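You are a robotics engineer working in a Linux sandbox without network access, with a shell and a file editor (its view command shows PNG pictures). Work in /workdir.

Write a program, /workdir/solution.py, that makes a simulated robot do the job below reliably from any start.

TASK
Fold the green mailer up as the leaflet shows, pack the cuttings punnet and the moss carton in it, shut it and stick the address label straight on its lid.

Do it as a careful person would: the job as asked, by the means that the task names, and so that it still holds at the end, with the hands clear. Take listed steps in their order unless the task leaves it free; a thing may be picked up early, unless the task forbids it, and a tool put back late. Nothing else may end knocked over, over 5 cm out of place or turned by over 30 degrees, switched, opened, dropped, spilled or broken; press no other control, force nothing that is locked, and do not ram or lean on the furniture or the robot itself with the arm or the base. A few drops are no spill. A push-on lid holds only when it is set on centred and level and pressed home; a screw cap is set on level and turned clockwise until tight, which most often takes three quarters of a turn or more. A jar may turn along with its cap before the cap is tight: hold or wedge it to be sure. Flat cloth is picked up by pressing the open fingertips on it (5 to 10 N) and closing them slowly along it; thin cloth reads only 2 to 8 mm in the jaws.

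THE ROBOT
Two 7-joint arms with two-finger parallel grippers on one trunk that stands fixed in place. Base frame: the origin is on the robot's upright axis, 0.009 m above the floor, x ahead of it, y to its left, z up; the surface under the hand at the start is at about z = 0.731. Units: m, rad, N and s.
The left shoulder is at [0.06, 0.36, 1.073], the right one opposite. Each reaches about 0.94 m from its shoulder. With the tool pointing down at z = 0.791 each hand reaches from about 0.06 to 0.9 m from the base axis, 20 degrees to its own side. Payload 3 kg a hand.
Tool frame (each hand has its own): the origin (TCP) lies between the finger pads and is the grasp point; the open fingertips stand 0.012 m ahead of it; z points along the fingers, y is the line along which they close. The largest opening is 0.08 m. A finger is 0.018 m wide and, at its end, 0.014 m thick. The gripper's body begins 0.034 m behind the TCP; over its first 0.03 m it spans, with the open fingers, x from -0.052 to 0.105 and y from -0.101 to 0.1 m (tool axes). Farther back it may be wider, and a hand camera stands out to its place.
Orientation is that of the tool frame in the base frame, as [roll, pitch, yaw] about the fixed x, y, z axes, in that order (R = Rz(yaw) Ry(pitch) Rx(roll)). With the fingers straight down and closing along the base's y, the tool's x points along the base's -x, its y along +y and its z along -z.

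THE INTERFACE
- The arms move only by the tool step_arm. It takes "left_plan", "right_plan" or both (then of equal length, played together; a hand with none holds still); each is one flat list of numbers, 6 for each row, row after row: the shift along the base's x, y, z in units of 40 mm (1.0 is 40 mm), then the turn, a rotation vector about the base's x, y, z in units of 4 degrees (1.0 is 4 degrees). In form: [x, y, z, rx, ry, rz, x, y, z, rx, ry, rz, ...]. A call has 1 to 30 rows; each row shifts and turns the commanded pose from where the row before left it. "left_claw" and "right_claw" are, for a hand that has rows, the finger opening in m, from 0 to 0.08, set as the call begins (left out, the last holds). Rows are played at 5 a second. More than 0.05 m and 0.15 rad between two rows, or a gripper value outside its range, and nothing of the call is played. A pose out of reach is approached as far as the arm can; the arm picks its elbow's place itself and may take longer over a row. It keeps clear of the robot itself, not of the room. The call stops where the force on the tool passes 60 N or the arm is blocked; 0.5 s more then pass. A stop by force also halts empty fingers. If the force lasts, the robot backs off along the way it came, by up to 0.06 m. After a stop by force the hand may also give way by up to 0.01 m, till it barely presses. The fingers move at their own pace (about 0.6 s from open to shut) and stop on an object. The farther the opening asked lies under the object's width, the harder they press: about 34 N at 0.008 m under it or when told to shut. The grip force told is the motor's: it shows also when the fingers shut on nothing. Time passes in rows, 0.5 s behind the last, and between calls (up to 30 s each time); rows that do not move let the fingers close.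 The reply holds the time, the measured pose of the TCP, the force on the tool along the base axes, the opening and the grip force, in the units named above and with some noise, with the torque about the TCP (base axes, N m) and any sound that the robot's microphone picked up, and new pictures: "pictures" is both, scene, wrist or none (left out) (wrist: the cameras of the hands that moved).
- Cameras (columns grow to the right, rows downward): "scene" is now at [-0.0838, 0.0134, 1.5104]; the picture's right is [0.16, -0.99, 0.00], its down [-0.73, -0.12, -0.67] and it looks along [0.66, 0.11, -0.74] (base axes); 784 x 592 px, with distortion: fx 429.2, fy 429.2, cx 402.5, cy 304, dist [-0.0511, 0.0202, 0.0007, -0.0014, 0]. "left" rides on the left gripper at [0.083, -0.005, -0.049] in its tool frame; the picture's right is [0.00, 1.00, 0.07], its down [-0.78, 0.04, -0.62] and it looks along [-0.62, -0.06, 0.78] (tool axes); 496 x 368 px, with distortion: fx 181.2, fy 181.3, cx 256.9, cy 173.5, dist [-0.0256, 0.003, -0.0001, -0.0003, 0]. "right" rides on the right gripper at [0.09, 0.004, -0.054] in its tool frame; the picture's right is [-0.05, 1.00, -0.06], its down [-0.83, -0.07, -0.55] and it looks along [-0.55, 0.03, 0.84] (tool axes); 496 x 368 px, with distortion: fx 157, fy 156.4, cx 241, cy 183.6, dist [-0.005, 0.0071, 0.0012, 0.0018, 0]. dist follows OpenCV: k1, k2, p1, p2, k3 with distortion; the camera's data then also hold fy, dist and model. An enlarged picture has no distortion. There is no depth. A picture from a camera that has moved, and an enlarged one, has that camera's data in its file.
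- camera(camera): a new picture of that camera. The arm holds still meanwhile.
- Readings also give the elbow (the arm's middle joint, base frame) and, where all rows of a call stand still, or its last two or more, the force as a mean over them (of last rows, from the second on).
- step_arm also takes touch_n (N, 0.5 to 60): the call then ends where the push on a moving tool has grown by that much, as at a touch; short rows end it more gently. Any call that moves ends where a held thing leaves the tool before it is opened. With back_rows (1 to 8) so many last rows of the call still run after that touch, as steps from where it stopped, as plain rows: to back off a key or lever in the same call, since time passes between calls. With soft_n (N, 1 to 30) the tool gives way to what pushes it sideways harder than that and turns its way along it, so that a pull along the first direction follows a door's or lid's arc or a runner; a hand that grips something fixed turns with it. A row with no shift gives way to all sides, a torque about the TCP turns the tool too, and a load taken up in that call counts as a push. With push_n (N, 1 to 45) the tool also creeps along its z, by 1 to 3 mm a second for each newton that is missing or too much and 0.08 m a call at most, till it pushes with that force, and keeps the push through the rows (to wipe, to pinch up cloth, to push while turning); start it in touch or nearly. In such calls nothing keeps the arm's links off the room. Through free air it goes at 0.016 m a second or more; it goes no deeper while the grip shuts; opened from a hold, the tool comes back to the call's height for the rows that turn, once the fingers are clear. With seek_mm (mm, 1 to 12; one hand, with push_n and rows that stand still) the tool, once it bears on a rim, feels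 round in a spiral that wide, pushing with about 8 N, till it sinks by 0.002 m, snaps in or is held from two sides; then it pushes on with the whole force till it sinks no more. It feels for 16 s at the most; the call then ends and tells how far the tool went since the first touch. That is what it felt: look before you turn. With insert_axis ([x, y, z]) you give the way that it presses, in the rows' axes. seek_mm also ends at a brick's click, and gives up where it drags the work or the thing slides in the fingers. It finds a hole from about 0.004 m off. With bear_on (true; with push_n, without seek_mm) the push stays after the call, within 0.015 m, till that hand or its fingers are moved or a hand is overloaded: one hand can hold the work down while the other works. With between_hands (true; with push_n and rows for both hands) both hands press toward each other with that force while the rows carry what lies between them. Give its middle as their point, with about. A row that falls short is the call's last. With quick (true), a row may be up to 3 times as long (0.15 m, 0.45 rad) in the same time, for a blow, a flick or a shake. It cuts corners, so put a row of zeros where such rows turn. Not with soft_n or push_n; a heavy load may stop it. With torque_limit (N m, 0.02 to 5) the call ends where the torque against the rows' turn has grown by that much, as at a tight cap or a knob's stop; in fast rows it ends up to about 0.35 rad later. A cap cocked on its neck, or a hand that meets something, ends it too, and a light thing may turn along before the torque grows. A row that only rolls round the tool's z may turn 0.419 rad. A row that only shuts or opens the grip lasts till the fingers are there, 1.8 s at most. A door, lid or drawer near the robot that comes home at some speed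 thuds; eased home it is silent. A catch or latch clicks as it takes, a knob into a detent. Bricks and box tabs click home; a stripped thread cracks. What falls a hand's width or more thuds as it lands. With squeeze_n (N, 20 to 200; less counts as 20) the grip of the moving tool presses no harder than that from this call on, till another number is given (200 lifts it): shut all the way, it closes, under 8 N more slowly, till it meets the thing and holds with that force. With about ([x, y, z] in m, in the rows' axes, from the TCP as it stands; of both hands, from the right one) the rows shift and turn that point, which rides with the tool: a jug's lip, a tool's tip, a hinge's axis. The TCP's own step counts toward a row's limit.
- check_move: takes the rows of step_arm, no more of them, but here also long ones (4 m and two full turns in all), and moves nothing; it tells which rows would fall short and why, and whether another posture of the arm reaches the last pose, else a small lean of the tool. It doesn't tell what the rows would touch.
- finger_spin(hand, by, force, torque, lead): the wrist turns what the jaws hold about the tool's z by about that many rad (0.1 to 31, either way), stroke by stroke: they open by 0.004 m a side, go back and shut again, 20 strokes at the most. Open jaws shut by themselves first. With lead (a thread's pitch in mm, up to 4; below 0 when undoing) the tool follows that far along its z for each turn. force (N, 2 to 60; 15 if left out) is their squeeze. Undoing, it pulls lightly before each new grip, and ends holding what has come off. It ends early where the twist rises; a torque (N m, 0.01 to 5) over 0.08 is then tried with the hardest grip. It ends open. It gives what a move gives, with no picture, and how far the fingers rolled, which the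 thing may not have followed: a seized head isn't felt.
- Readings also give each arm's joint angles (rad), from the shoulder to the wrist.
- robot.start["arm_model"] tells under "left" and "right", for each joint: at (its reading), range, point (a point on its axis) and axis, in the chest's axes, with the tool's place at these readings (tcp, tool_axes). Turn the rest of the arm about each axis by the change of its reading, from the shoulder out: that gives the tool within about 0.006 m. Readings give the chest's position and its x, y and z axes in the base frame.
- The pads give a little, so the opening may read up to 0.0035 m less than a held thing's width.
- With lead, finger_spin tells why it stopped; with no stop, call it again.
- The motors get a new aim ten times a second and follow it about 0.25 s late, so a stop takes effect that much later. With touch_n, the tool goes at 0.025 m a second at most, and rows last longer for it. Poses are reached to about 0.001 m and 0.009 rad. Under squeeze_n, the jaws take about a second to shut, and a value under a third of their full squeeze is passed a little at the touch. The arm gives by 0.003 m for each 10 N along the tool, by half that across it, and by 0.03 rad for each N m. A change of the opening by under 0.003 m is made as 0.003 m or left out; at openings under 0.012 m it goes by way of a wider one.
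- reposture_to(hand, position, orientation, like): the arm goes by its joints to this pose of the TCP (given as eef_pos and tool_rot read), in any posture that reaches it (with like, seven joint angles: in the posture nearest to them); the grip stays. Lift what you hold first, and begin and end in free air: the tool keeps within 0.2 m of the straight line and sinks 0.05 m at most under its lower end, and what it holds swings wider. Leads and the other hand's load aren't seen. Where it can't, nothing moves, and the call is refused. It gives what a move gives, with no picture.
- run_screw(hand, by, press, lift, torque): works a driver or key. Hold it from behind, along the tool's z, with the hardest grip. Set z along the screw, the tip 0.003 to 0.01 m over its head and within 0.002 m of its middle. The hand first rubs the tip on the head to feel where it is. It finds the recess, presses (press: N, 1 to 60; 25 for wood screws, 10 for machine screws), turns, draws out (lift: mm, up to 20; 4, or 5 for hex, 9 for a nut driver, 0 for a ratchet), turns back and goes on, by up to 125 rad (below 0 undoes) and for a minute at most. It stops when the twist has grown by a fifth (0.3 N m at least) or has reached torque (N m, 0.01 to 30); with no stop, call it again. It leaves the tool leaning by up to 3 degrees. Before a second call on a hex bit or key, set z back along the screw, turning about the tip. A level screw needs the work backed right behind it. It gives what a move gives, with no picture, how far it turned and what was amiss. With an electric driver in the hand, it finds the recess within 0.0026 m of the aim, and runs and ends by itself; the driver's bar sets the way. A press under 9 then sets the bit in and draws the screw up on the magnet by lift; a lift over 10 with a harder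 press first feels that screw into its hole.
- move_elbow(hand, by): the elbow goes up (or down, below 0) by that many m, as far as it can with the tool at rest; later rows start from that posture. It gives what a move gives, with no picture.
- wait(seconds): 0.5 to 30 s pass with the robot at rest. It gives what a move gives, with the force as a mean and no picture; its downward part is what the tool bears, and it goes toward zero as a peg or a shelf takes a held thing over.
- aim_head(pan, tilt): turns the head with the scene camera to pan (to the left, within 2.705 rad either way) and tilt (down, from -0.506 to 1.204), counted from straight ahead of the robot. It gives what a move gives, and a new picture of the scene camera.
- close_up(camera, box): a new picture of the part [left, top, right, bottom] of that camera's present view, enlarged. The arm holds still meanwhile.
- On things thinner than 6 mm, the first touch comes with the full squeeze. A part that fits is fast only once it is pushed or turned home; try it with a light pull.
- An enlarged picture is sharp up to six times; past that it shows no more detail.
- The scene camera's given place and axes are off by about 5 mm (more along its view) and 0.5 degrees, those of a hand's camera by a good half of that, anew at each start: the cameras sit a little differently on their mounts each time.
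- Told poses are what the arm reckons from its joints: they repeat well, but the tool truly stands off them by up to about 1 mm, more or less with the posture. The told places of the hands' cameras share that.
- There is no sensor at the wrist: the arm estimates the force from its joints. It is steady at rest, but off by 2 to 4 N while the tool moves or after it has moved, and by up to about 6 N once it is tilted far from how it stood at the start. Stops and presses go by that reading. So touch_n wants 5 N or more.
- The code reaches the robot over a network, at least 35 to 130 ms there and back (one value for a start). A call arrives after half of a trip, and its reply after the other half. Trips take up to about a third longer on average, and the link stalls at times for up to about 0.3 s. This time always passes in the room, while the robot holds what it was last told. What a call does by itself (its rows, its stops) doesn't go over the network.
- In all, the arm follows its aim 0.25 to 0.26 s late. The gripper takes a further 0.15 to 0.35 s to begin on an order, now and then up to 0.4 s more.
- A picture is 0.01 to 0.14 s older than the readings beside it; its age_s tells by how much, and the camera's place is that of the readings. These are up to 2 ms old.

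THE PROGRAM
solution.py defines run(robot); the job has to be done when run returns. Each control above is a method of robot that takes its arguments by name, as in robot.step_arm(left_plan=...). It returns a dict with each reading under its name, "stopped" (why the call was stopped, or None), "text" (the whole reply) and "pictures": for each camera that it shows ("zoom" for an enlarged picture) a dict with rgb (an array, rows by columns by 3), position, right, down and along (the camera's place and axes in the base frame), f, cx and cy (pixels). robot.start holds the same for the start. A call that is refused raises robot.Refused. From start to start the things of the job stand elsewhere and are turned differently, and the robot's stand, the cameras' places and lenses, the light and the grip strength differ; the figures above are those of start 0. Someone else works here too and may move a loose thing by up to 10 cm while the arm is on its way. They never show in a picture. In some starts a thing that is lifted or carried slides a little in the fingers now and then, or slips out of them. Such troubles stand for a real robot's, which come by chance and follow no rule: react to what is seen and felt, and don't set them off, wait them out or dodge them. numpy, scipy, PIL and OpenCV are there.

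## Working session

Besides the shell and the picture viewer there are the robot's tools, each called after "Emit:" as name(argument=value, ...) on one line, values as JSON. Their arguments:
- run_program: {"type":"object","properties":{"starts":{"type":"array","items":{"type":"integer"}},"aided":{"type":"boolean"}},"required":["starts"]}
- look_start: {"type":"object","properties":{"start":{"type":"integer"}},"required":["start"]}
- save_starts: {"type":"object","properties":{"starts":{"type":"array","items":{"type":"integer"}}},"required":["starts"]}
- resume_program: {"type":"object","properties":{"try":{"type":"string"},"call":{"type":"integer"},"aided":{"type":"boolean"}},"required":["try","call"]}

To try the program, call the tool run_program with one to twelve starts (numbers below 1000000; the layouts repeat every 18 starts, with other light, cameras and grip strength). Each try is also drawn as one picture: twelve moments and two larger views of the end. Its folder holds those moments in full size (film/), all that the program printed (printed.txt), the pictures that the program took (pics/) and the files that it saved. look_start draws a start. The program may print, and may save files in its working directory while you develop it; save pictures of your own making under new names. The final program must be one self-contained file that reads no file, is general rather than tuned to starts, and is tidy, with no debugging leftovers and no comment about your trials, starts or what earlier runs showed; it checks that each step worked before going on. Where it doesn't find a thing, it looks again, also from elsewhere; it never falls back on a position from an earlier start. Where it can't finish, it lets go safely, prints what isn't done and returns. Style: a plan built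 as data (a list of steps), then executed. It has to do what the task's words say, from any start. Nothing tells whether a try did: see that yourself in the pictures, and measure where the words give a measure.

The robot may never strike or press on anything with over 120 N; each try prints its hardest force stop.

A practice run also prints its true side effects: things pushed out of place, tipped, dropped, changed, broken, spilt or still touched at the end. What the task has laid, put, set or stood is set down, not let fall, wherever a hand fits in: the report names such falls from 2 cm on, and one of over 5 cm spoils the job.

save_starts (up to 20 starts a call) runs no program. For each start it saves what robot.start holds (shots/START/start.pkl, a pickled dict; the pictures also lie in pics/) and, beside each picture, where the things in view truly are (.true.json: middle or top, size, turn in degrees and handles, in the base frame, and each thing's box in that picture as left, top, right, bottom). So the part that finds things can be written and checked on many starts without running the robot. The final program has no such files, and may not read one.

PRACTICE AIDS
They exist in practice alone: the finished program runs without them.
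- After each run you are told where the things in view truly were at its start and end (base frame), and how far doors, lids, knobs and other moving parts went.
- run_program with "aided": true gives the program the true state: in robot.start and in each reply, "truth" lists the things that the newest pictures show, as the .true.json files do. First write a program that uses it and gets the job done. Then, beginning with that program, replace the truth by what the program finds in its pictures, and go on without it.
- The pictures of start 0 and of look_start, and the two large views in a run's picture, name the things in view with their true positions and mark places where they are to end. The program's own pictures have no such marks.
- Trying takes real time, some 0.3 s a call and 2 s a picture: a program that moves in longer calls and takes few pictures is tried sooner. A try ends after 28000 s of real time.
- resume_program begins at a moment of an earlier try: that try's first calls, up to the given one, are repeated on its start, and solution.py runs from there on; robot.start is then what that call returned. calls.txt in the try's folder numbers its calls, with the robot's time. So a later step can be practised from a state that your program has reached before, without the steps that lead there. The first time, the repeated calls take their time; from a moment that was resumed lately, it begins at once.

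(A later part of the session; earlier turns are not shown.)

```bash
cd /workdir && cat src/b_vision.py
```

```text
# ---------------------------------------------------------------- the things

CARD = 3.0
HALF_DEPTH, HALF_LENGTH, WALL = 51.5, 88.0, 63.0
EAR_HINGE, WING_HINGE, LID, TUCK, SIDE_FLAP = 84.5, 76.0, 99.0, 57.5, 130.7


def oblong(x0, x1, y0, y1):
    return vec((x0, y0), (x1, y0), (x1, y1), (x0, y1))


def disc(x, y, radius):
    return (x, y) + radius * heading(np.arange(0, 360, 30)).T


def along(outline, spacing):
    """Points spread along a closed outline, and the outline's direction at each."""
    points, ways = [], []
    for a, b in zip(outline, np.roll(outline, -1, axis=0)):
        count = int(np.linalg.norm(b - a) / spacing) + 1
        points += [a + (b - a) * (i + 0.5) / count for i in range(count)]
        ways += [unit(b - a)] * count
    return np.array(points), np.array(ways)


def level(points, z=0):
    return np.insert(np.asarray(points, float), 2, z, axis=-1)


def die_cut():
    """The flat mailer. Each panel has the panel it hangs on, a point and the axis of its crease, and its outline."""
    panels = {
        'base': (None, None, None, oblong(-88, 88, -51.5, 51.5)),
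        'front wall': ('base', (0, -51.5), (-1, 0), oblong(-85.5, 85.5, -114.5, -51.5)),
        'back wall': ('base', (0, 51.5), (1, 0), oblong(-85.5, 85.5, 51.5, 114.5)),
        'lid': ('back wall', (0, 114.5), (1, 0), oblong(-78, 78, 114.5, 213.5)),
        'tuck flap': ('lid', (0, 213.5), (1, 0), vec((-73, 213.5), (73, 213.5), (73, 251), (67, 265), (53, 271),
                                                     (-53, 271), (-67, 265), (-73, 251)))}
    ear = vec((85.5, 54.5), (128, 54.5), (132, 58.5), (132, 97), (108, 111.5), (85.5, 113))
    wing = vec((78, 117), (85, 118), (100, 125), (120, 144), (131, 160), (131, 189.5), (78, 208))
    inner = vec((158, -48.7), (218.7, -46.3), (218.7, 46.3), (158, 48.7))
    for end, side in SIDE.items():
        for name, parent, crease, outline in (('front ear', 'front wall', EAR_HINGE, ear * [1, -1]),
                                              ('back ear', 'back wall', EAR_HINGE, ear),
                                              ('outer wall', 'base', 88, oblong(88, 151, -53, 53)),
                                              ('wall top', end + ' outer wall', 151, oblong(151, 158, -49, 49)),
                                              ('inner wall', end + ' wall top', 158, inner),
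                                              ('lid wing', 'lid', WING_HINGE, wing)):
            panels[end + ' ' + name] = parent, (side * crease, 0), (0, -side), outline * [side, 1]
    return panels


def folded(angles):
    """For each panel, the turn and the shift that take it from the flat mailer to where these creases put it."""
    poses = {'base': (np.eye(3), vec(0, 0, CARD / 2))}
    for name, (parent, point, axis, _) in list(PANELS.items())[1:]:
        axes = poses[parent][0] @ spin(vec(*axis, 0) * angles[name])
        poses[name] = axes, poses[parent][1] + (poses[parent][0] - axes) @ vec(*point, 0)
    return poses


PANELS = die_cut()
RIMS = {name: along(panel[3], 7) for name, panel in PANELS.items()}

# A thing from above: its height, the height of its marks, the grain in which it is sought, its coloured shapes,
# of which the first is its outline, and the turn after which that outline is the same again.
Look = namedtuple('Look', 'height marks grain shapes period', defaults=[180])
DARK_GREEN = vec(55, 70, 65)
PRINT = [(oblong(-26, 26, -38, 38), (220, 215, 210)), (oblong(-21, 21, 25, 34), (130, 128, 125)),
         (oblong(-19, 19, -31, -14), (140, 138, 135))]
LOOKS = {
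    'mailer': Look(CARD, CARD, 8, [(panel[3], (50, 100, 65)) for panel in PANELS.values()], 360),
    'punnet': Look(22, 11, 3, [(oblong(-57.5, 57.5, -23, 23), (145, 142, 140)), (disc(-37, 0, 14), (70, 100, 65)),
                               (disc(0, 0, 14), (85, 75, 95)), (disc(37, 0, 14), (90, 62, 62))]),
    'carton': Look(17, 17, 3, [(oblong(-50, 50, -20, 20), (170, 125, 90)), (oblong(-44, 44, -16, 16), (215, 205, 185)),
                               (oblong(-38, 38, -2, 12), (95, 125, 90)), (oblong(-26, 26, -12, -6), (155, 145, 130))]),
    'feeder': Look(75, 75, 3, [(oblong(-60, 60, -14, 104), (55, 58, 68)), (oblong(-46, 46, -15, -7), (165, 165, 165)),
                               *PRINT], 360),
    'label': Look(0, 0, 2, PRINT)}
CAMERAS = ('scene', 'left', 'right')
MOUNT_LEEWAY = [7] * 3 + [0.7] * 3 + ([3.5] * 3 + [0.4] * 3) * 2
LIKENESS = 0.3
TABLE_THICKNESS = 25


# ---------------------------------------------------------------- seeing

class Picture:
    """A camera's picture. Its mount error is a shift and a turn in the camera's own axes."""

    def __init__(self, camera, data):
        self.camera, self.data = camera, data
        self.rgb = np.asarray(data['rgb'], np.float32)
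        self.place = 1000 * vec(*data['position'])
        self.axes = vec(data['right'], data['down'], data['along'])
        red, green, blue = cv2.split(cv2.GaussianBlur(self.rgb, (0, 0), 0.6))
        self.green = (green - 0.7 * red - 0.3 * blue) / (green + 12)

    def project(self, points, error):
        data = self.data
        local = ((points - self.place) @ self.axes.T - error[:3]) @ spin(error[3:])
        x, y = np.moveaxis(np.clip(local[..., :2] / np.maximum(local[..., 2:], 1), -2.2, 2.2), -1, 0)
        k1, k2, p1, p2, k3 = data.get('dist', np.zeros(5))
        r2 = x * x + y * y
        bulge = 1 + r2 * (k1 + r2 * (k2 + r2 * k3))
        x, y = x * bulge + 2 * p1 * x * y + p2 * (r2 + 2 * x * x), y * bulge + 2 * p2 * x * y + p1 * (r2 + 2 * y * y)
        return np.stack([data['cx'] + data['f'] * x, data['cy'] + data.get('fy', data['f']) * y], axis=-1)


def sample(image, pixels, beyond=0):
    return cv2.remap(image, pixels.astype(np.float32), None, cv2.INTER_LINEAR, borderValue=[beyond] * 4)


def grid(xs, ys):
    return np.stack(np.meshgrid(xs, ys), axis=-1)


def tones(rgb):
    """Brightness and two hues, on scales in which the light only adds a constant."""
    red, green, blue = np.moveaxis(np.log(rgb + 10), -1, 0)
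    return np.stack([green, 2 * (green - red), 2 * (blue - green)], axis=-1).astype(np.float32)


def bareness(rgb, ground):
    """How well the hue matches the bare table's, from 0 to 1."""
    hue = tones(ground)[1:]
    return 1 - np.minimum(np.linalg.norm(tones(rgb)[..., 1:] - hue, axis=-1) / (0.1 + np.linalg.norm(hue) / 2), 1)


def paint(image, outline, colour):
    cv2.fillPoly(image, [np.round(16 * outline).astype(np.int32)], np.ravel(colour).tolist(), shift=4)


def drawing(look, ground, light, grain):
    """How the thing should look on this ground, and where the drawing's first pixel lies in the thing's frame."""
    corners = np.vstack([outline for outline, _ in look.shapes])
    first = corners.min(axis=0) - 3 * look.grain
    width, height = ((corners.max(axis=0) + 3 * look.grain - first) / grain + 1).astype(int)
    image = np.full((3 * height, 3 * width, 3), ground, np.float32)
    for outline, colour in look.shapes:
        paint(image, 3 * (outline - first) / grain + 1, np.minimum(light * vec(*colour), 255))
    return cv2.GaussianBlur(image, (0, 0), 2)[1::3, 1::3], first


class Eyes:
    """Finds things in pictures, and learns how the cameras sit on their mounts."""

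    def __init__(self, robot):
        self.robot = robot
        self.errors = {camera: np.zeros(6) for camera in CAMERAS}

    def take(self, camera):
        return Picture(camera, self.robot.camera(camera=camera)['pictures'][camera])

    def close_up(self, frame, radius):
        """An enlarged picture of the scene camera around this frame."""
        whole = self.take('scene')
        pixels = whole.project(frame.world(level(disc(0, 0, radius))), self.errors['scene'])
        pixels = np.clip(pixels, 0, whole.green.shape[::-1]).astype(int)
        box = [*pixels.min(axis=0).tolist(), *pixels.max(axis=0).tolist()]
        return Picture('scene', self.robot.close_up(camera='scene', box=box)['pictures']['zoom'])

    def top_view(self, picture, frame, points, z=0):
        return sample(picture.rgb, picture.project(frame.world(level(points, z)), self.errors[picture.camera]))

    def ground(self, picture, near):
        """The table's colour around this place: it is the warmest that covers much of it."""
        around = self.top_view(picture, Frame(near, 0), grid(*[np.arange(-240, 240, 8)] * 2)).reshape(-1, 3)
        around = around[around.min(axis=1) > 0]
        if len(around) < 200:
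            raise Trouble('the %s camera does not show the place' % picture.camera)
        warmth = around[:, 0] / around[:, 2]
        return np.median(around[warmth >= np.percentile(warmth, 65)], axis=0)

    def find(self, picture, name, area, extent, on_table=True):
        """The thing's frame, no farther than this (x, y) from the area's origin, or None where nothing looks like it."""
        look = LOOKS[name]
        ground = self.ground(picture, area.origin) if on_table else DARK_GREEN
        light = ground.mean() / 130 if on_table else 1

        def match(template, first, grain, frame, span):
            ends = first + grain * (vec(*template.shape[1::-1]) - 0.5) + span
            points = grid(*[np.arange(a - span, b, grain) for a, b in zip(first, ends)])
            view = self.top_view(picture, frame, points, look.marks)
            view = tones(cv2.GaussianBlur(np.where(view > 0, view, ground), (0, 0), 0.6))
            view[::2] += 0.02
            scores = cv2.matchTemplate(view, tones(template), cv2.TM_CCOEFF_NORMED)
            places = frame.world(level(points[:scores.shape[0], :scores.shape[1]] - first))
            scores[(np.abs(area.local(places)[..., :2]) > extent).any(axis=2)] = -1
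            return scores.max(), Frame(places.reshape(-1, 3)[scores.argmax()], frame.yaw)

        best = area
        for grain, span, turns in ((look.grain, np.hypot(*extent), np.arange(0, 360, 10)),
                                   (look.grain / 3, 14, np.arange(-7, 8))):
            template, first = drawing(look, ground, light, grain)
            score, best = max((match(template, first, grain, best.moved(yaw=by), span) for by in turns),
                              key=lambda found: found[0])
        return Frame(best.origin, wrapped(best.yaw, area.yaw, look.period)) if score > LIKENESS else None

    def rode_along(self, before, after, frame, points):
        """Whether what lay at these points has moved with the camera between two pictures rather than stayed."""
        first = before.project(frame.world(level(points)), self.errors[before.camera])
        views = sample(before.rgb, first), sample(after.rgb, first), self.top_view(after, frame, points)
        _, riding, staying = np.corrcoef([(view - view.mean(axis=(0, 1))).ravel() for view in views])[0]
        return riding > max(staying, 0.5)

    def faces(self, picture, box, angles):
        """For each panel, the height of the face that the camera sees, and that face's outline in the picture."""
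        eye, faces = box.local(picture.place), {}
        for name, (axes, shift) in folded(angles).items():
            z = np.sign((eye - shift) @ axes[:, 2]) * CARD / 2
            corners = box.world(level(PANELS[name][3], z) @ axes.T + shift)
            faces[name] = z, picture.project(corners, self.errors[picture.camera])
        return faces

    def shadow(self, picture, faces, scale):
        mask = np.zeros(scale * np.array(picture.green.shape), np.uint8)
        for _, outline in faces.values():
            paint(mask, scale * outline, 255)
        return mask

    def cover(self, pictures, box, angles):
        """How much green the mailer would cover if it stood and were folded like this, less what else it would."""
        masks = [self.shadow(picture, self.faces(picture, box, angles), 1) > 0 for picture in pictures]
        return sum(np.clip(picture.green[mask] - 0.12, -0.06, 0.12).sum() for picture, mask in zip(pictures, masks))

    def border(self, picture, box, pose, name, z):
        """Where the points along a panel's outline lie in the picture, and the direction across the outline at each."""
        (points, ways), (axes, shift), error = RIMS[name], pose, self.errors[picture.camera]
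        pixels, ahead = (picture.project(box.world(level(p, z) @ axes.T + shift), error) for p in (points, points + ways))
        across = (ahead - pixels)[:, ::-1] * [1, -1]
        return pixels, across / (np.linalg.norm(across, axis=1, keepdims=True) + 1e-9)

    def cut(self, pictures, box, angles, name):
        """How plainly this panel's brown cut edge would show against green on both sides of it."""
        borders = [self.border(picture, box, folded(angles)[name], name, 0) for picture in pictures]
        green = np.vstack([sample(picture.green, pixels[:, None] + vec(-4, 4, 0)[:, None] * across[:, None])
                           for picture, (pixels, across) in zip(pictures, borders)])
        return 60 * np.clip(green[:, :2].min(axis=1, initial=0.25) - green[:, 2], 0, 0.2).sum()

    def edges(self, picture, box, angles, reach):
        """Pairs points of the mailer's expected contour with the nearest places where the green ends."""
        faces, poses = self.faces(picture, box, angles), folded(angles)
        mask, steps, pairs = self.shadow(picture, faces, 3), np.arange(-reach - 2, reach + 2.1, 0.25), {}
        for name, (z, outline) in faces.items():
            pixels, out = self.border(picture, box, poses[name], name, z)
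            out *= np.sign(cv2.contourArea(outline.astype(np.float32), True))
            covered = sample(mask, 3 * (pixels[:, None] + vec(-2.5, 1, 2, 4)[:, None] * out[:, None])) > 127
            green = sample(picture.green, pixels[:, None] + steps[:, None] * out[:, None], np.nan)
            inner, outer = green[:, :-16], green[:, 16:]
            fall = np.where((inner > 0.15) & (outer < 0.13), green[:, 5:-11] - green[:, 11:-5], 0)
            peak = np.argmax(fall * (1 - 0.4 * (steps[8:-8] / reach) ** 4), axis=1)
            good = covered[:, 0] & ~covered[:, 1:].any(axis=1) & (fall.max(axis=1) > 0.05)
            if good.any():
                pairs[name] = level(RIMS[name][0][good], z), (pixels + steps[8 + peak, None] * out)[good], out[good]
        return pairs

    def fit(self, pictures, box, angles, leeway, calibrate=False):
        """Fits the mailer's frame and creases to its contour; leeway tells how far x, y, z, yaw and creases may be off.

        Gives the frame, the angles and the share of the contour points seen that agree with them.
        """
        creases, errors = [name for name in angles if name in leeway], dict(self.errors)
        spread = vec(*leeway['frame'], *(leeway[name] for name in creases), *(MOUNT_LEEWAY if calibrate else []))

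        def moved(change):
            change = change * spread
            if calibrate:
                self.errors = {c: errors[c] + by for c, by in zip(CAMERAS, change[-18:].reshape(3, 6))}
            return box.moved(*change[:4]), {**angles, **{name: angles[name] + by for name, by in zip(creases, change[4:])}}

        def misses(change, found):
            frame, bends = moved(change)
            poses, parts = folded(bends), [[]]
            for picture, pairs in zip(pictures, found):
                if pairs:
                    points = np.vstack([pair[0] @ poses[name][0].T + poses[name][1] for name, pair in pairs.items()])
                    pixels, out = (np.vstack([pair[i] for pair in pairs.values()]) for i in (1, 2))
                    expected = picture.project(frame.world(points), self.errors[picture.camera])
                    parts.append(((expected - pixels) * out).sum(axis=1))
            return np.concatenate(parts)

        def costs(change, found, scale):
            miss = misses(change, found)
            return np.r_[np.sign(miss) * np.sqrt(np.log1p((miss / scale) ** 2)), change]

        change = np.zeros(len(spread))
        for reach in (10, 6, 3, 2):
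            found = [self.edges(picture, *moved(change), reach) for picture in pictures]
            change = least_squares(costs, change, args=(found, reach / 3), max_nfev=8).x
        left = np.abs(misses(change, [self.edges(picture, *moved(change), 10) for picture in pictures]))
        return (*moved(change), np.sum(left < 1.2) / (len(left) + 40))

    def table(self, picture, near):
        """The frame of the table's front left corner, from the lines along which its hue begins."""
        ground = self.ground(picture, near)

        def beginning(frame, points, places):
            view = self.top_view(picture, frame, points)
            match = bareness(view, ground) * np.minimum(view[..., 0] / ground[0], 0.8) ** 2
            hidden = ndimage.maximum_filter((view.min(axis=2) <= 0) | (view[..., 1] > 1.2 * view[..., 0]), (9, 1))
            rise = np.ma.diff(np.ma.array(match, mask=hidden), axis=0).filled(0).mean(axis=1)
            return (*max(zip(ndimage.gaussian_filter1d(rise, 2), places)), frame.yaw)

        frame = Frame(near, -90)
        for ys, turns in ((np.arange(-420, 0, 3), np.arange(-30, 30)), (np.arange(-30, 30), np.arange(-2, 2, 0.2))):
            points = grid(np.arange(-150, 750, 6), ys)
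            _, front, yaw = max(beginning(frame.moved(yaw=by), points, ys) for by in turns)
            frame = Frame(frame.origin, yaw).moved(0, front)
        xs, eye = np.arange(-480, -60, 3), frame.local(picture.place)
        left = beginning(frame, grid(xs, np.arange(50, 450, 6)).swapaxes(0, 1), xs)[1]
        return frame.moved(left, -TABLE_THICKNESS * eye[1] / eye[2])
```

```bash
cd /workdir && cat src/dev.py; cat dev/dry.py; cat dev/dryall.sh; cat dev/near.py; cat dev/sub.py; cat build.sh
```

```text
# ======================================================== dev hooks
import pickle, time
FIX = True
TRACE = ()
JOINTS = ()
WITHDRAW = 0
FIRST, LAST, STATE = 0, 99, None
NAMES = {'mailer': 'green mailer', 'punnet': 'cuttings punnet', 'carton': 'moss carton', 'feeder': 'address label', 'label': 'address label'}
DEV = {'T': {}, 'fresh': set(), 'n': 0, 'pic': 0, 'data': [], 'was': {}, 't': 0, 'fmax': {h: 0 for h in HANDS}}


def log(*a):
    with open('log.txt', 'a') as f:
        print('%d %.0fs' % (DEV['n'], DEV['t']), *a, file=f)


Arms.force = lambda self, hand: vec(*self.readings[hand + '_force'])


def short(k):
    return ''.join(w[0] for w in k.split())


class Listen:
    def __init__(self, robot):
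        self.r = robot

    def __getattr__(self, name):
        f = getattr(self.r, name)
        if name in ('start', 'Refused'):
            return f

        def call(**kw):
            DEV['n'] += 1
            r = f(**kw)
            DEV['t'] = r.get('time_s', DEV['t'])
            if name == 'step_arm':
                DEV['fresh'] = set()
                for h in HANDS:
                    DEV['fmax'][h] = max(DEV['fmax'][h], round(np.linalg.norm(r[h + '_force'])))
            for t in r.get('truth') or []:
                k = t['name'].replace('green mailer ', ''); DEV['T'][k] = t; DEV['fresh'].add(k)
            if r.get('pictures'):
                DEV['pic'] += 1
                for c, p in r['pictures'].items():
                    p['file'] = '%03d_%s' % (DEV['pic'], c)
            for l in r.get('text', '').split('\n'):
                if re.search('heard|out of reach|stopped', l) and 'as was asked' not in l:
                    log('  >', l[:300 if 'reach' in l else 70])
            if DEV.get('index') in JOINTS and name in ('step_arm', 'reposture_to'):
                log('  q', name[:4], *[np.round(r[h + '_joint angles'], 2) for h in HANDS if h + '_plan' in kw or kw.get('hand') == h])
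            job = DEV.get('job')
            if name in ('step_arm', 'wait') and DEV.get('index') in TRACE:
                h = DEV['hand'] = 'right' if 'right_plan' in kw else 'left' if 'left_plan' in kw else DEV.get('hand', 'right')
                now = Arms(None, r); DEV['fresh'] = set()
                for c in (h, OTHER[h]):
                    self.camera(camera=c)
                T, out = DEV['T'], ''
                for k, n in (('green mailer', 'box'), ('cuttings punnet', 'P'), ('moss carton', 'C'), ('address label', 'L')):
                    if k in DEV['fresh'] and (n == 'box' or DEV['index'] > 18):
                        v = np.r_[job.box.local(1000 * vec(*T[k]['centre'])), wrapped(T[k]['yaw'] - job.box.yaw), T[k].get('tilt', 0)].round().astype(int)
                        if np.abs(v - DEV['was'].get(k, v * (n != 'box'))).max() > 1:
                            out += ' %s=%s' % (n, ','.join(map(str, v))); DEV['was'][k] = v
                        DEV['was'].setdefault(k, v)
                for k in job.angles:
                    if k in DEV['fresh'] and abs(T[k]['now'] - DEV['was'].get(k, 0)) > 2.5:
                        DEV['was'][k] = T[k]['now']; out += ' %s=%.0f' % (short(k), T[k]['now'])
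                j = lambda v: ','.join('%d' % round(x) for x in v)
                log('p%d' % (DEV['pic'] - 1), h[0], j(job.box.local(now.pose(h)[0])), 'g%.0f' % now.opening(h), 'F' + j(now.force(h) @ job.box.axes), 'o' + j(now.force(OTHER[h]) @ job.box.axes) + out)
            return r
        return call


def plain(f):
    return f and (f.origin.round(2).tolist(), round(f.yaw, 2))


def keep(kind, **kw):
    DEV['data'].append(dict(kind=kind, n=DEV['n'], step=DEV.get('step'), T={k: dict(v) for k, v in DEV['T'].items()}, fresh=set(DEV['fresh']), **kw))
    pickle.dump(DEV['data'], open('data.pkl', 'wb'))


_find, _look, _fit, _attempt, _run = Eyes.find, Job.look, Eyes.fit, attempt, run


def dev_fit(self, pictures, box, angles, leeway, calibrate=False):
    before = dict(self.errors)
    r = _fit(self, pictures, box, angles, leeway, calibrate)
    DEV['agree'] = r[2]
    if calibrate:
        keep('calib', files=[p.data['file'] for p in pictures], box=plain(box), errors=before)
        t = DEV['T'].get('green mailer')
        log('  calib %.2f' % r[2], t and ((r[0].origin - 1000 * vec(*t['centre'][:2], t['foot_top_z'][0])).round(1), round(wrapped(r[0].yaw - t['yaw']), 1)))
    return r


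def dev_find(self, picture, name, area, extent, *a, **kw):
    f, t = _find(self, picture, name, area, extent, *a, **kw), DEV['T'].get(NAMES[name])
    keep('find', file=picture.data['file'], name=name, area=plain(area), extent=extent, errors=dict(self.errors), found=plain(f))
    log('  find', name, picture.data['file'], bool(f),
        *((f.local(1000 * vec(*t['centre']))[:2].round(), round(wrapped(t['yaw'] - f.yaw, 0, 180))) if f and t else ()))
    return f


def dev_look(self, worked=None, states=({},)):
    prior, angles, failed = plain(self.box), dict(self.angles), None
    try:
        _look(self, worked, states)
    except Trouble as e:
        failed = e
    keep('look', files=['%03d_%s' % (DEV['pic'] - 2 + i, c) for i, c in enumerate(CAMERAS)], box=prior, angles=angles, worked=worked, states=states, errors=dict(self.eyes.errors))
    T, out = DEV['T'], ''
    if 'green mailer' in DEV['fresh']:
        t = T['green mailer']
        d, dy = self.box.local(1000 * vec(*t['centre']))[:2], wrapped(t['yaw'] - self.box.yaw)
        out = 'd=%.1f,%.1f,%.1f%s' % (*d, dy, ' tilt%d' % t['tilt'] if t['tilt'] else '')
        if FIX and (np.abs(d).max() > 2.5 or abs(dy) > 1.5):
            self.box = Frame([*1000 * vec(*t['centre'][:2]), self.box.origin[2]], t['yaw']); out += '!'
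    for k in self.angles:
        now = T[k]['now'] if k in DEV['fresh'] else self.angles[k]
        bad = abs(now - self.angles[k]) > 6 and 'top' not in k and 'inner' not in k
        if bad or abs(now - DEV['was'].get(k, 0)) > 4:
            DEV['was'][k] = now; out += ' %s=%.0f' % (short(k), now) + ('(%.0f)' % self.angles[k] if bad else '' if k in DEV['fresh'] else '?')
        if bad and FIX:
            self.angles[k] = now
    log('  look %03d %.2f' % (DEV['pic'] - 2, DEV['agree']), out, 'FAILED' if failed else '')
    if failed and not (FIX and T):
        raise failed


def attempt(job, step):
    i = PLAN.index(step)
    if not FIRST <= i <= LAST:
        return True
    if i == FIRST and STATE:
        s = STATE; F = lambda p: p and Frame(*p)
        job.box, job.station, job.packing, job.angles = F(s['box']), F(s['station']), F(s['packing']), s['angles']
        job.places = {k: F(v) for k, v in s['places'].items()}; job.eyes.errors = {k: vec(*v) for k, v in s['errors'].items()}
        job.hold = s['hold'] and (globals()[s['hold'][0]], s['hold'][1]); job.arms.aim = {h: (vec(*a[0]), vec(*a[1])) for h, a in s['aim'].items()}
        job.bench = Bench.__new__(Bench); job.bench.frame = F(s['table']); job.bench.clutter = cv2.imdecode(np.frombuffer(s['clutter'], np.uint8), 0)
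    DEV['step'], DEV['index'], DEV['job'] = step.name, i, job
    if i == FIRST and WITHDRAW:
        job.arms.resync(); withdraw(job)
    log('STEP', i, step.name, '| before:', *DEV['fmax'].values()); DEV['fmax'] = {h: 0 for h in HANDS}
    if job.bench:
        keep('state', index=i, state=dict(box=plain(job.box), station=plain(job.station), packing=plain(job.packing), angles={k: round(float(v), 1) for k, v in job.angles.items()},
             places={k: plain(v) for k, v in job.places.items()}, errors={k: v.round(4).tolist() for k, v in job.eyes.errors.items()}, hold=job.hold and (job.hold[0].__name__, job.hold[1]),
             aim={h: (a[0].tolist(), a[1].tolist()) for h, a in job.arms.aim.items()}, table=plain(job.bench.frame), clutter=cv2.imencode('.png', job.bench.clutter)[1].tobytes()))
    return _attempt(job, step)


_go = Arms.go


def dev_go(self, hand, *path, **kw):
    if DEV.get('index') in TRACE and DEV['index'] < 5 and kw.get('speed') == STEADY and len(path) > 3:
        for i in range(0, len(path), 3):
            _go(self, hand, *path[i:i + 3], **kw)
    else:
        return _go(self, hand, *path, **kw)


Arms.go = dev_go
_withdraw = withdraw


def withdraw(job):
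    was, DEV['index'] = DEV['index'], -1
    _withdraw(job)
    DEV['index'] = was


def dev_rode(self, before, after, frame, points):
    first = before.project(frame.world(level(points)), self.errors[before.camera])
    views = sample(before.rgb, first), sample(after.rgb, first), self.top_view(after, frame, points)
    c = np.corrcoef([(view - view.mean(axis=(0, 1))).ravel() for view in views])[0]
    log('  rode', before.data['file'], c[1:].round(2), *[(DEV['job'].box.local(1000 * vec(*DEV['T'][k]['centre'])).round(), DEV['T'][k].get('tilt')) for k in ('cuttings punnet', 'moss carton') if k in DEV['fresh']])
    return _rode(self, before, after, frame, points)


_rode, Eyes.rode_along = Eyes.rode_along, dev_rode
Eyes.find, Job.look, Eyes.fit = dev_find, dev_look, dev_fit
_print = print


def print(*a, **kw):
    _print(*a, **kw)
    if not kw:
        log('!!', *a)


def run(robot):
    robot = Listen(robot)
    if STATE:
        robot.r.start.update(robot.wait(seconds=0.5))
    _run(robot)
    log('END')
"""Kinematics-only run of the whole plan: reach, joint margins, arm spacing, hand-to-feeder room. python3 dev/dry.py 0,1,2 [v]"""
import sys,os,pickle,time; sys.path[:0]=['/workdir','/workdir/dev']
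os.environ['OPENBLAS_NUM_THREADS']='1'; os.system('sh /workdir/build.sh')
import sim; from sim import Arm,A,HP,Rot,rod,truth0
import final as S; from final import *
from multiprocessing import Pool
cv2.setNumThreads(1)
BN=pickle.load(open('/workdir/dev/benches.pkl','rb'))
def dense(v):
    v=A(v,float); return np.unique(np.vstack([a+(v-a)*t for a in v for t in(0,.17,.33,.5)]).round(),axis=0)
PTS={k:dense(v) for k,v in HP.items()}; ALL=np.vstack(list(PTS.values())); WHO=sum(([k]*len(v) for k,v in PTS.items()),[])
def boxd(f,p,lo,hi):
    q=f.local(p); d=np.maximum(A(lo)-q,q-A(hi)); d=np.linalg.norm(np.maximum(d,0),axis=1)+np.minimum(d.max(1),0); return round(d.min()),WHO[d.argmin()]
class Dry:
    Refused=sim.Refused
    def __init__(s,n):
        st=s.st=pickle.load(open(f'/workdir/shots/{n}/start.pkl','rb')); s.clutter,tb,th=BN[n]; s.tb=Frame(*tb); s.th={k.replace('label','feeder'):Frame(*v) for k,v in th.items()}
        s.clutter[:262,:243]=0; s.clutter[:196,243:380]=0
        s.arm={h:Arm(st['arm_model'][h],A(st['chest position'])) for h in HANDS}; s.aim={h:(A(st[h+'_eef_pos']),Rot.from_euler('xyz',st[h+'_tool_rot']).as_matrix()) for h in HANDS}
        s.claw=dict.fromkeys(HANDS,.08); s.t=0; s.calls=0; s.step=''; s.reset(); s.start=s.reply()
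    def reset(s): s.marg={}; s.near=(9,''); s.fd=(999,''); s.wall=(999,''); s.rep=[]; s.trunk=999
    def reply(s,stopped=None):
        r={'stopped':stopped,'text':'click','time_s':s.t,'left_grasp_force':0,'right_grasp_force':0}; s.calls+=1
        for h in HANDS: r.update({h+'_eef_pos':s.aim[h][0],h+'_tool_rot':Rot.from_matrix(s.aim[h][1]).as_euler('xyz'),h+'_force':[0,0,0],h+'_opening':max(s.claw[h],.044 if 'pack' in s.step else .003),h+'_joint angles':s.arm[h].q})
        return r
    def step_arm(s,left_plan=None,right_plan=None,left_claw=None,right_claw=None,touch_n=None,**kw):
        rows={h:A(p).reshape(-1,6) for h,p in zip(HANDS,(left_plan,right_plan)) if p is not None}
        for h,c in zip(HANDS,(left_claw,right_claw)):
            if c is not None: assert h in rows and 0<=c<=.08; s.claw[h]=c
        n=len(next(iter(rows.values()))); assert n<=30; s.t+=.6+n*.2
        for i in range(n):
            for h,r in rows.items():
                assert np.linalg.norm(r[i,:3])<=1.25 and np.linalg.norm(r[i,3:])<=2.14
                s.aim[h]=s.aim[h][0]+r[i,:3]*.04*(.41 if touch_n==6 else 1),spin(r[i,3:]*4)@s.aim[h][1]
                a=s.arm[h]; e=a.ik(*s.aim[h]); mg=np.minimum(a.q-a.rg[:,0],a.rg[:,1]-a.q)
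                s.marg[h]=min(s.marg.get(h,(9,0)),(round(float(mg.min() if e<.002 else -e),3),int(mg.argmin())+1))
                p=1000*s.aim[h][0]+ALL@s.aim[h][1].T
                s.fd=min(s.fd,boxd(s.th['feeder'],p,(-60,-14,0),(60,104,75)),boxd(s.th['feeder'],p,(-26,-38,70),(26,0,76)))
                s.wall=min(s.wall,boxd(s.tb,p,(-900,505,0),(2000,900,900)),boxd(s.tb,p,(460,330,0),(1400,900,140)),boxd(s.tb,p,(460,380,0),(1400,900,285)))
                s.trunk=min(s.trunk,p[:,0].min())
            cl,cr=(s.arm[h].caps() for h in HANDS)
            pl,pr=(A([np.linspace(v[0],v[1],7) for v in c.values()]) for c in(cl,cr)); rr=A([v[2] for v in cl.values()])
            D=np.linalg.norm(pl[:,None,:,None]-pr[None,:,None],axis=-1).min((2,3))-rr[:,None]-rr; ia,ib=np.unravel_index(D.argmin(),D.shape)
            s.near=min(s.near,(round(float(D.min()),3),list(cl)[ia]+'/'+list(cl)[ib]))
            D=np.linalg.norm(pl[:2,None,:,None]-pl[None,5:,None],axis=-1).min((2,3))-rr[:2,None]-rr[5:]; ia,ib=np.unravel_index(D.argmin(),D.shape)
            s.near=min(s.near,(round(float(D.min()),3),'own '+list(cl)[ia]+'/'+list(cl)[ib+5]))
        if os.environ.get('TR','@') in s.step:
            for h in rows:
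                B=s.job.box; print('   ',h[0],B.local(1000*s.aim[h][0]).round().astype(int),(B.axes.T@-s.aim[h][1][:,2]).round(1),'cam%.0f'%azimuth(s.aim[h][1][:,0]),s.arm[h].q.round(1),s.marg[h],s.near if s.near[0]<.03 else '',s.fd if s.fd[0]<15 else '')
            s.reset()
        return s.reply('touch' if touch_n==6 else None)
    def wait(s,seconds): s.t+=seconds; return s.reply()
    def reposture_to(s,hand,position,orientation,like):
        a=s.arm[hand]; s.rep.append(hand[0]); a.q=np.clip(like,*a.rg.T); a.ik(*s.aim[hand],n=60); return s.reply()
REST={'front wall':[0,39,39,39,39,83],'back wall':[0,0,0,24,24,85]}
def one(n):
    r=Dry(n); job=r.job=Job(r); out=[]; rest={k:list(v) for k,v in REST.items()}
    class E:
        errors={}
        take=close_up=lambda *a,**k:None
        table=lambda *a:r.tb
        rode_along=lambda *a:False
        def find(s,p,name,area,ext,**k): return r.th[name] if ext[0]>200 else None if ext[0]==4 else area
        def fit(s,p,box,ang,lee,calibrate=False): return box,ang,1
    job.eyes=E(); job.search=lambda name,*a:r.th[name]
    def look(worked=None,*a,**k):
        for c in worked or {}:
            job.angles[c]=(rest[c] or [90]).pop(0) if c in rest else 95 if 'ear' in c or 'wing' in c else job.angles[c]
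    job.look=look
    def init(s,*a): s.frame,s.clutter=r.tb,r.clutter
    Bench.__init__=init; sl=slide
    def logged(job,hand,frames,*a):
        out.append('    slide %s %s'%(hand,' > '.join('%.0f,%.0f,%.0f'%(*r.tb.local(f.origin)[:2],f.yaw) for f in (frames[0],frames[len(frames)//2],frames[-1])))); sl(job,hand,frames,*a)
    S.slide=logged
    if hasattr(S,'DRY'): S.DRY(job)
    for st in PLAN:
        r.step=st.name; r.reset(); t0=time.time()
        try: job.take_hold(*st.hold); st.action(job,*st.arguments)
        except Trouble as e: out.append('  TROUBLE %s %s'%(st.name,e)); break
        w=[f'{h[0]}{v}' for h,v in r.marg.items() if v[0]<.06]+[f'near{r.near}']*(r.near[0]<.012)+[f'feeder{r.fd}']*(r.fd[0]<12)+[f'wall{r.wall}']*(r.wall[0]<15)+['rep'+''.join(r.rep)]*bool(r.rep)+['x%.0f'%r.trunk]*int(r.trunk<170)+['%.0fs cpu'%(time.time()-t0)]*(time.time()-t0>8)
        if w: out.append('  %s: %s'%(st.name,' '.join(w).replace("'",'').replace(', ',',')))
    return '%d station %.0f,%.0f,%.0f (%.0f) pack +%.0f (%.0f) %.0fs %d calls\n'%(n,*r.tb.local(job.station.origin)[:2],job.station.yaw-r.tb.yaw,gap(job.station,SHOULDER['right']),gap(job.station,job.packing),gap(job.packing,SHOULDER['right']),r.t,r.calls)+'\n'.join(l for l in out if len(sys.argv)>2 or 'slide ' not in l)
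if __name__=='__main__':
    for o in Pool(2,maxtasksperchild=1).imap(one,eval('[%s]'%sys.argv[1]) if sys.argv[1]!='all' else range(18)): print(o.rstrip())
python3 /workdir/dev/dry.py ${1:-all} 2>&1 | grep -v "slide" | sed 's/ x1[0-9][0-9]//; s/ rep[lr]*//; s/^\([0-9]*\) station.*/L\1/' | grep -v ':$' | sed 's/ the / /; s/ and back walls//' | cut -c1-140 | tr '\n' ' ' | sed 's/  */ /g'; echo
import sys,pickle; sys.path[:0]=['/workdir','/workdir/dev']
import numpy as np
from sim import Arm,A
st=pickle.load(open('/workdir/shots/10/start.pkl','rb'))
arm={h:Arm(st['arm_model'][h],A(st['chest position'])) for h in('left','right')}
def near(ql,qr):
    arm['left'].q,arm['right'].q=A(ql),A(qr)
    cl,cr=(arm[h].caps() for h in arm)
    pl,pr=(A([np.linspace(v[0],v[1],9) for v in c.values()]) for c in(cl,cr)); rr=A([v[2] for v in cl.values()])
    D=np.linalg.norm(pl[:,None,:,None]-pr[None,:,None],axis=-1).min((2,3))-rr[:,None]-rr
    return [(round(1000*D.ravel()[k]),list(cl)[k//len(cl)],list(cl)[k%len(cl)]) for k in np.argsort(D.ravel())[:3]]
if __name__=='__main__':
    for t in np.linspace(0,1,5): print(near([-0.59,0.66,0.61,2.27,-0.3,1.02,0.42],A([1.23,0.76,-0.17,2.07,-0.99,-0.04,0.4])*(1-t)+t*A([1.02,0.65,-0.01,2.05,-0.92,0.09,0.19])))
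    print(arm['left'].rg)
def sub(f,*pairs):
    f='/workdir/src/'+f; s=open(f).read()
    for a,b in zip(pairs[::2],pairs[1::2]):
        assert s.count(a)==1,(s.count(a),a); s=s.replace(a,b)
    open(f,'w').write(s)
def put(f,start,end,text):
    f='/workdir/src/'+f; s=open(f).read(); a=s.index(start); b=s.index(end,a+1) if end else len(s); open(f,'w').write(s[:a]+text+s[b:])
cd /workdir; cat src/[a-f]_*.py > final.py; if [ "$1" = final ]; then cp final.py solution.py; else cat final.py src/x_test.py src/dev.py > solution.py; fi
```

```bash
cd /workdir && sh dev/dryall.sh all; TR="crease the front" python3 dev/dry.py 7 | cut -c1-170
```

```text
L0 L1 crease front: near(0.01,side-/body) L2 L3 L4 make room at carton: feeder(4,block) fold right ears in: feeder(9,body) L5 make room at punnet: feeder(7,block) 12s cpu L6 make room at punnet: feeder(9,block) fold right ears in: feeder(7,wrist) L7 crease front: near(-0.0,side-/body) L8 L9 pack punnet: feeder(11,body) L10 roll left wall in: near(0.007,side-/side+) L11 L12 bring mailer to the edge: feeder(6,body) pack punnet: feeder(6,body) L13 L14 make room at carton: feeder(9,block) L15 fold right ears in: feeder(7,wrist) L16 make room at punnet: feeder(8,cam) crease front: near(0.007,side-/body) stick label on: near(0.008,wrist/body) L17 make room at punnet: feeder(5,body) pack punnet: wall(4,body) 
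    l [-250    0  162] [ 0. -0.  1.] cam80 [ 0.1  0.3 -0.3  2.2  0.1  0.7 -2. ] (0.842, 4)  
    l [-250    0  162] [0. 0. 1.] cam170 [ 0.2  0.3 -0.4  2.2  0.2  0.7 -0.5] (0.842, 4)  
    l [-34  22  58] [0.  0.6 0.8] cam170 [ 0.4  0.8 -0.3  1.6  0.2  1.4 -0.1] (0.892, 4)  
    l [-34  22  24] [0.  0.6 0.8] cam170 [ 0.4  0.8 -0.2  1.6  0.2  1.4 -0.1] (0.89, 2)  
    l [-34  22  10] [0.  0.6 0.8] cam170 [ 0.4  0.9 -0.2  1.6  0.2  1.4 -0.1] (0.863, 2)  
    r [250   0 162] [-0. -0.  1.] cam-100 [ 0.2  0.3  0.5  2.1 -0.2  0.7 -0.6] (0.898, 4)  
    r [250   0 162] [-0. -0.  1.] cam-100 [ 0.2  0.3  0.5  2.1 -0.2  0.7 -0.6] (0.898, 4)  
    r [  71 -140   -7] [ 0.3 -0.2  0.9] cam-94 [ 1.1  0.8 -0.2  2.  -0.9 -0.1  0.4] (0.511, 6)  
    r [ 71 -78  48] [ 0.3 -0.3  0.9] cam-93 [ 0.8  0.7 -0.   1.9 -0.9  0.1  0.2] (0.52, 6)  
    r [  71 -143   14] [ 0.3 -0.3  0.9] cam-94 [ 1.1  0.7 -0.2  2.  -0.9 -0.   0.4] (0.538, 6)  
    r [  71 -143   64] [ 0.3 -0.3  0.9] cam-94 [ 1.   0.6 -0.1  2.1 -0.9  0.1  0.3] (0.586, 6)  
    l [-34  48  48] [0.  0.6 0.8] cam170 [ 0.4  0.9 -0.2  1.5  0.2  1.5 -0.1] (0.868, 2)  
    l [-34  85  58] [0.  0.6 0.8] cam170 [ 0.3  1.  -0.2  1.3  0.2  1.6 -0.1] (0.762, 2)  
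    l [-34  85  24] [0.  0.6 0.8] cam170 [ 0.3  1.  -0.2  1.2  0.2  1.6 -0.1] (0.698, 2)  
    l [-34  85  10] [0.  0.6 0.8] cam170 [ 0.3  1.1 -0.2  1.2  0.2  1.5 -0.1] (0.67, 2)  
    r [  71 -127   36] [ 0.3 -0.3  0.9] cam-94 [ 1.   0.7 -0.1  2.  -0.9  0.   0.4] (0.588, 6) (0.012, 'elbow/w6') 
    r [ 71   6 141] [ 0.3 -0.4  0.9] cam-92 [ 0.6  0.6  0.1  1.9 -0.8  0.2 -0. ] (0.591, 6) (-0.0, 'side-/body') 
    r [  71 -115   80] [ 0.3 -0.3  0.9] cam-93 [ 0.9  0.6 -0.1  2.  -0.9  0.1  0.4] (0.659, 6) (-0.0, 'side-/body') 
    r [  71 -115  130] [ 0.3 -0.3  0.9] cam-93 [ 0.8  0.5  0.1  2.1 -0.8  0.2  0.2] (0.704, 6) (0.021, 'elbow/wrist') 
    l [-34 111  48] [0.  0.6 0.8] cam170 [ 0.3  1.1 -0.2  1.   0.2  1.7 -0. ] (0.632, 2) (0.021, 'elbow/w6') 
    l [-250   96  162] [0. 0. 1.] cam170 [ 0.1  0.5 -0.3  1.8  0.2  0.9 -0.4] (0.696, 2)  
    l [-250    0  162] [ 0. -0.  1.] cam170 [ 0.1  0.3 -0.3  2.2  0.1  0.7 -0.5] (0.87, 4)  
    r [ 250 -119  162] [ 0. -0.  1.] cam-96 [ 0.3  0.1  0.5  2.4 -0.1  0.6 -0.6] (0.642, 4)  
    r [250   0 162] [ 0. -0.  1.] cam-100 [ 0.2  0.3  0.4  2.1 -0.2  0.7 -0.6] (0.725, 4)  
    r [171   0  78] [ 0.4 -0.   0.9] cam-100 [ 0.2  0.6  0.5  2.1  0.   0.2 -0.9] (0.758, 6)  
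    r [171   0  24] [ 0.4 -0.   0.9] cam-100 [ 0.2  0.8  0.5  2.1  0.   0.1 -0.9] (0.677, 6)  
    r [171   0   8] [ 0.4 -0.   0.9] cam-100 [ 0.2  0.8  0.5  2.   0.   0.1 -0.9] (0.655, 6)  
7 station 250,76,0 (770) pack +95 (690) 773s 369 calls
```

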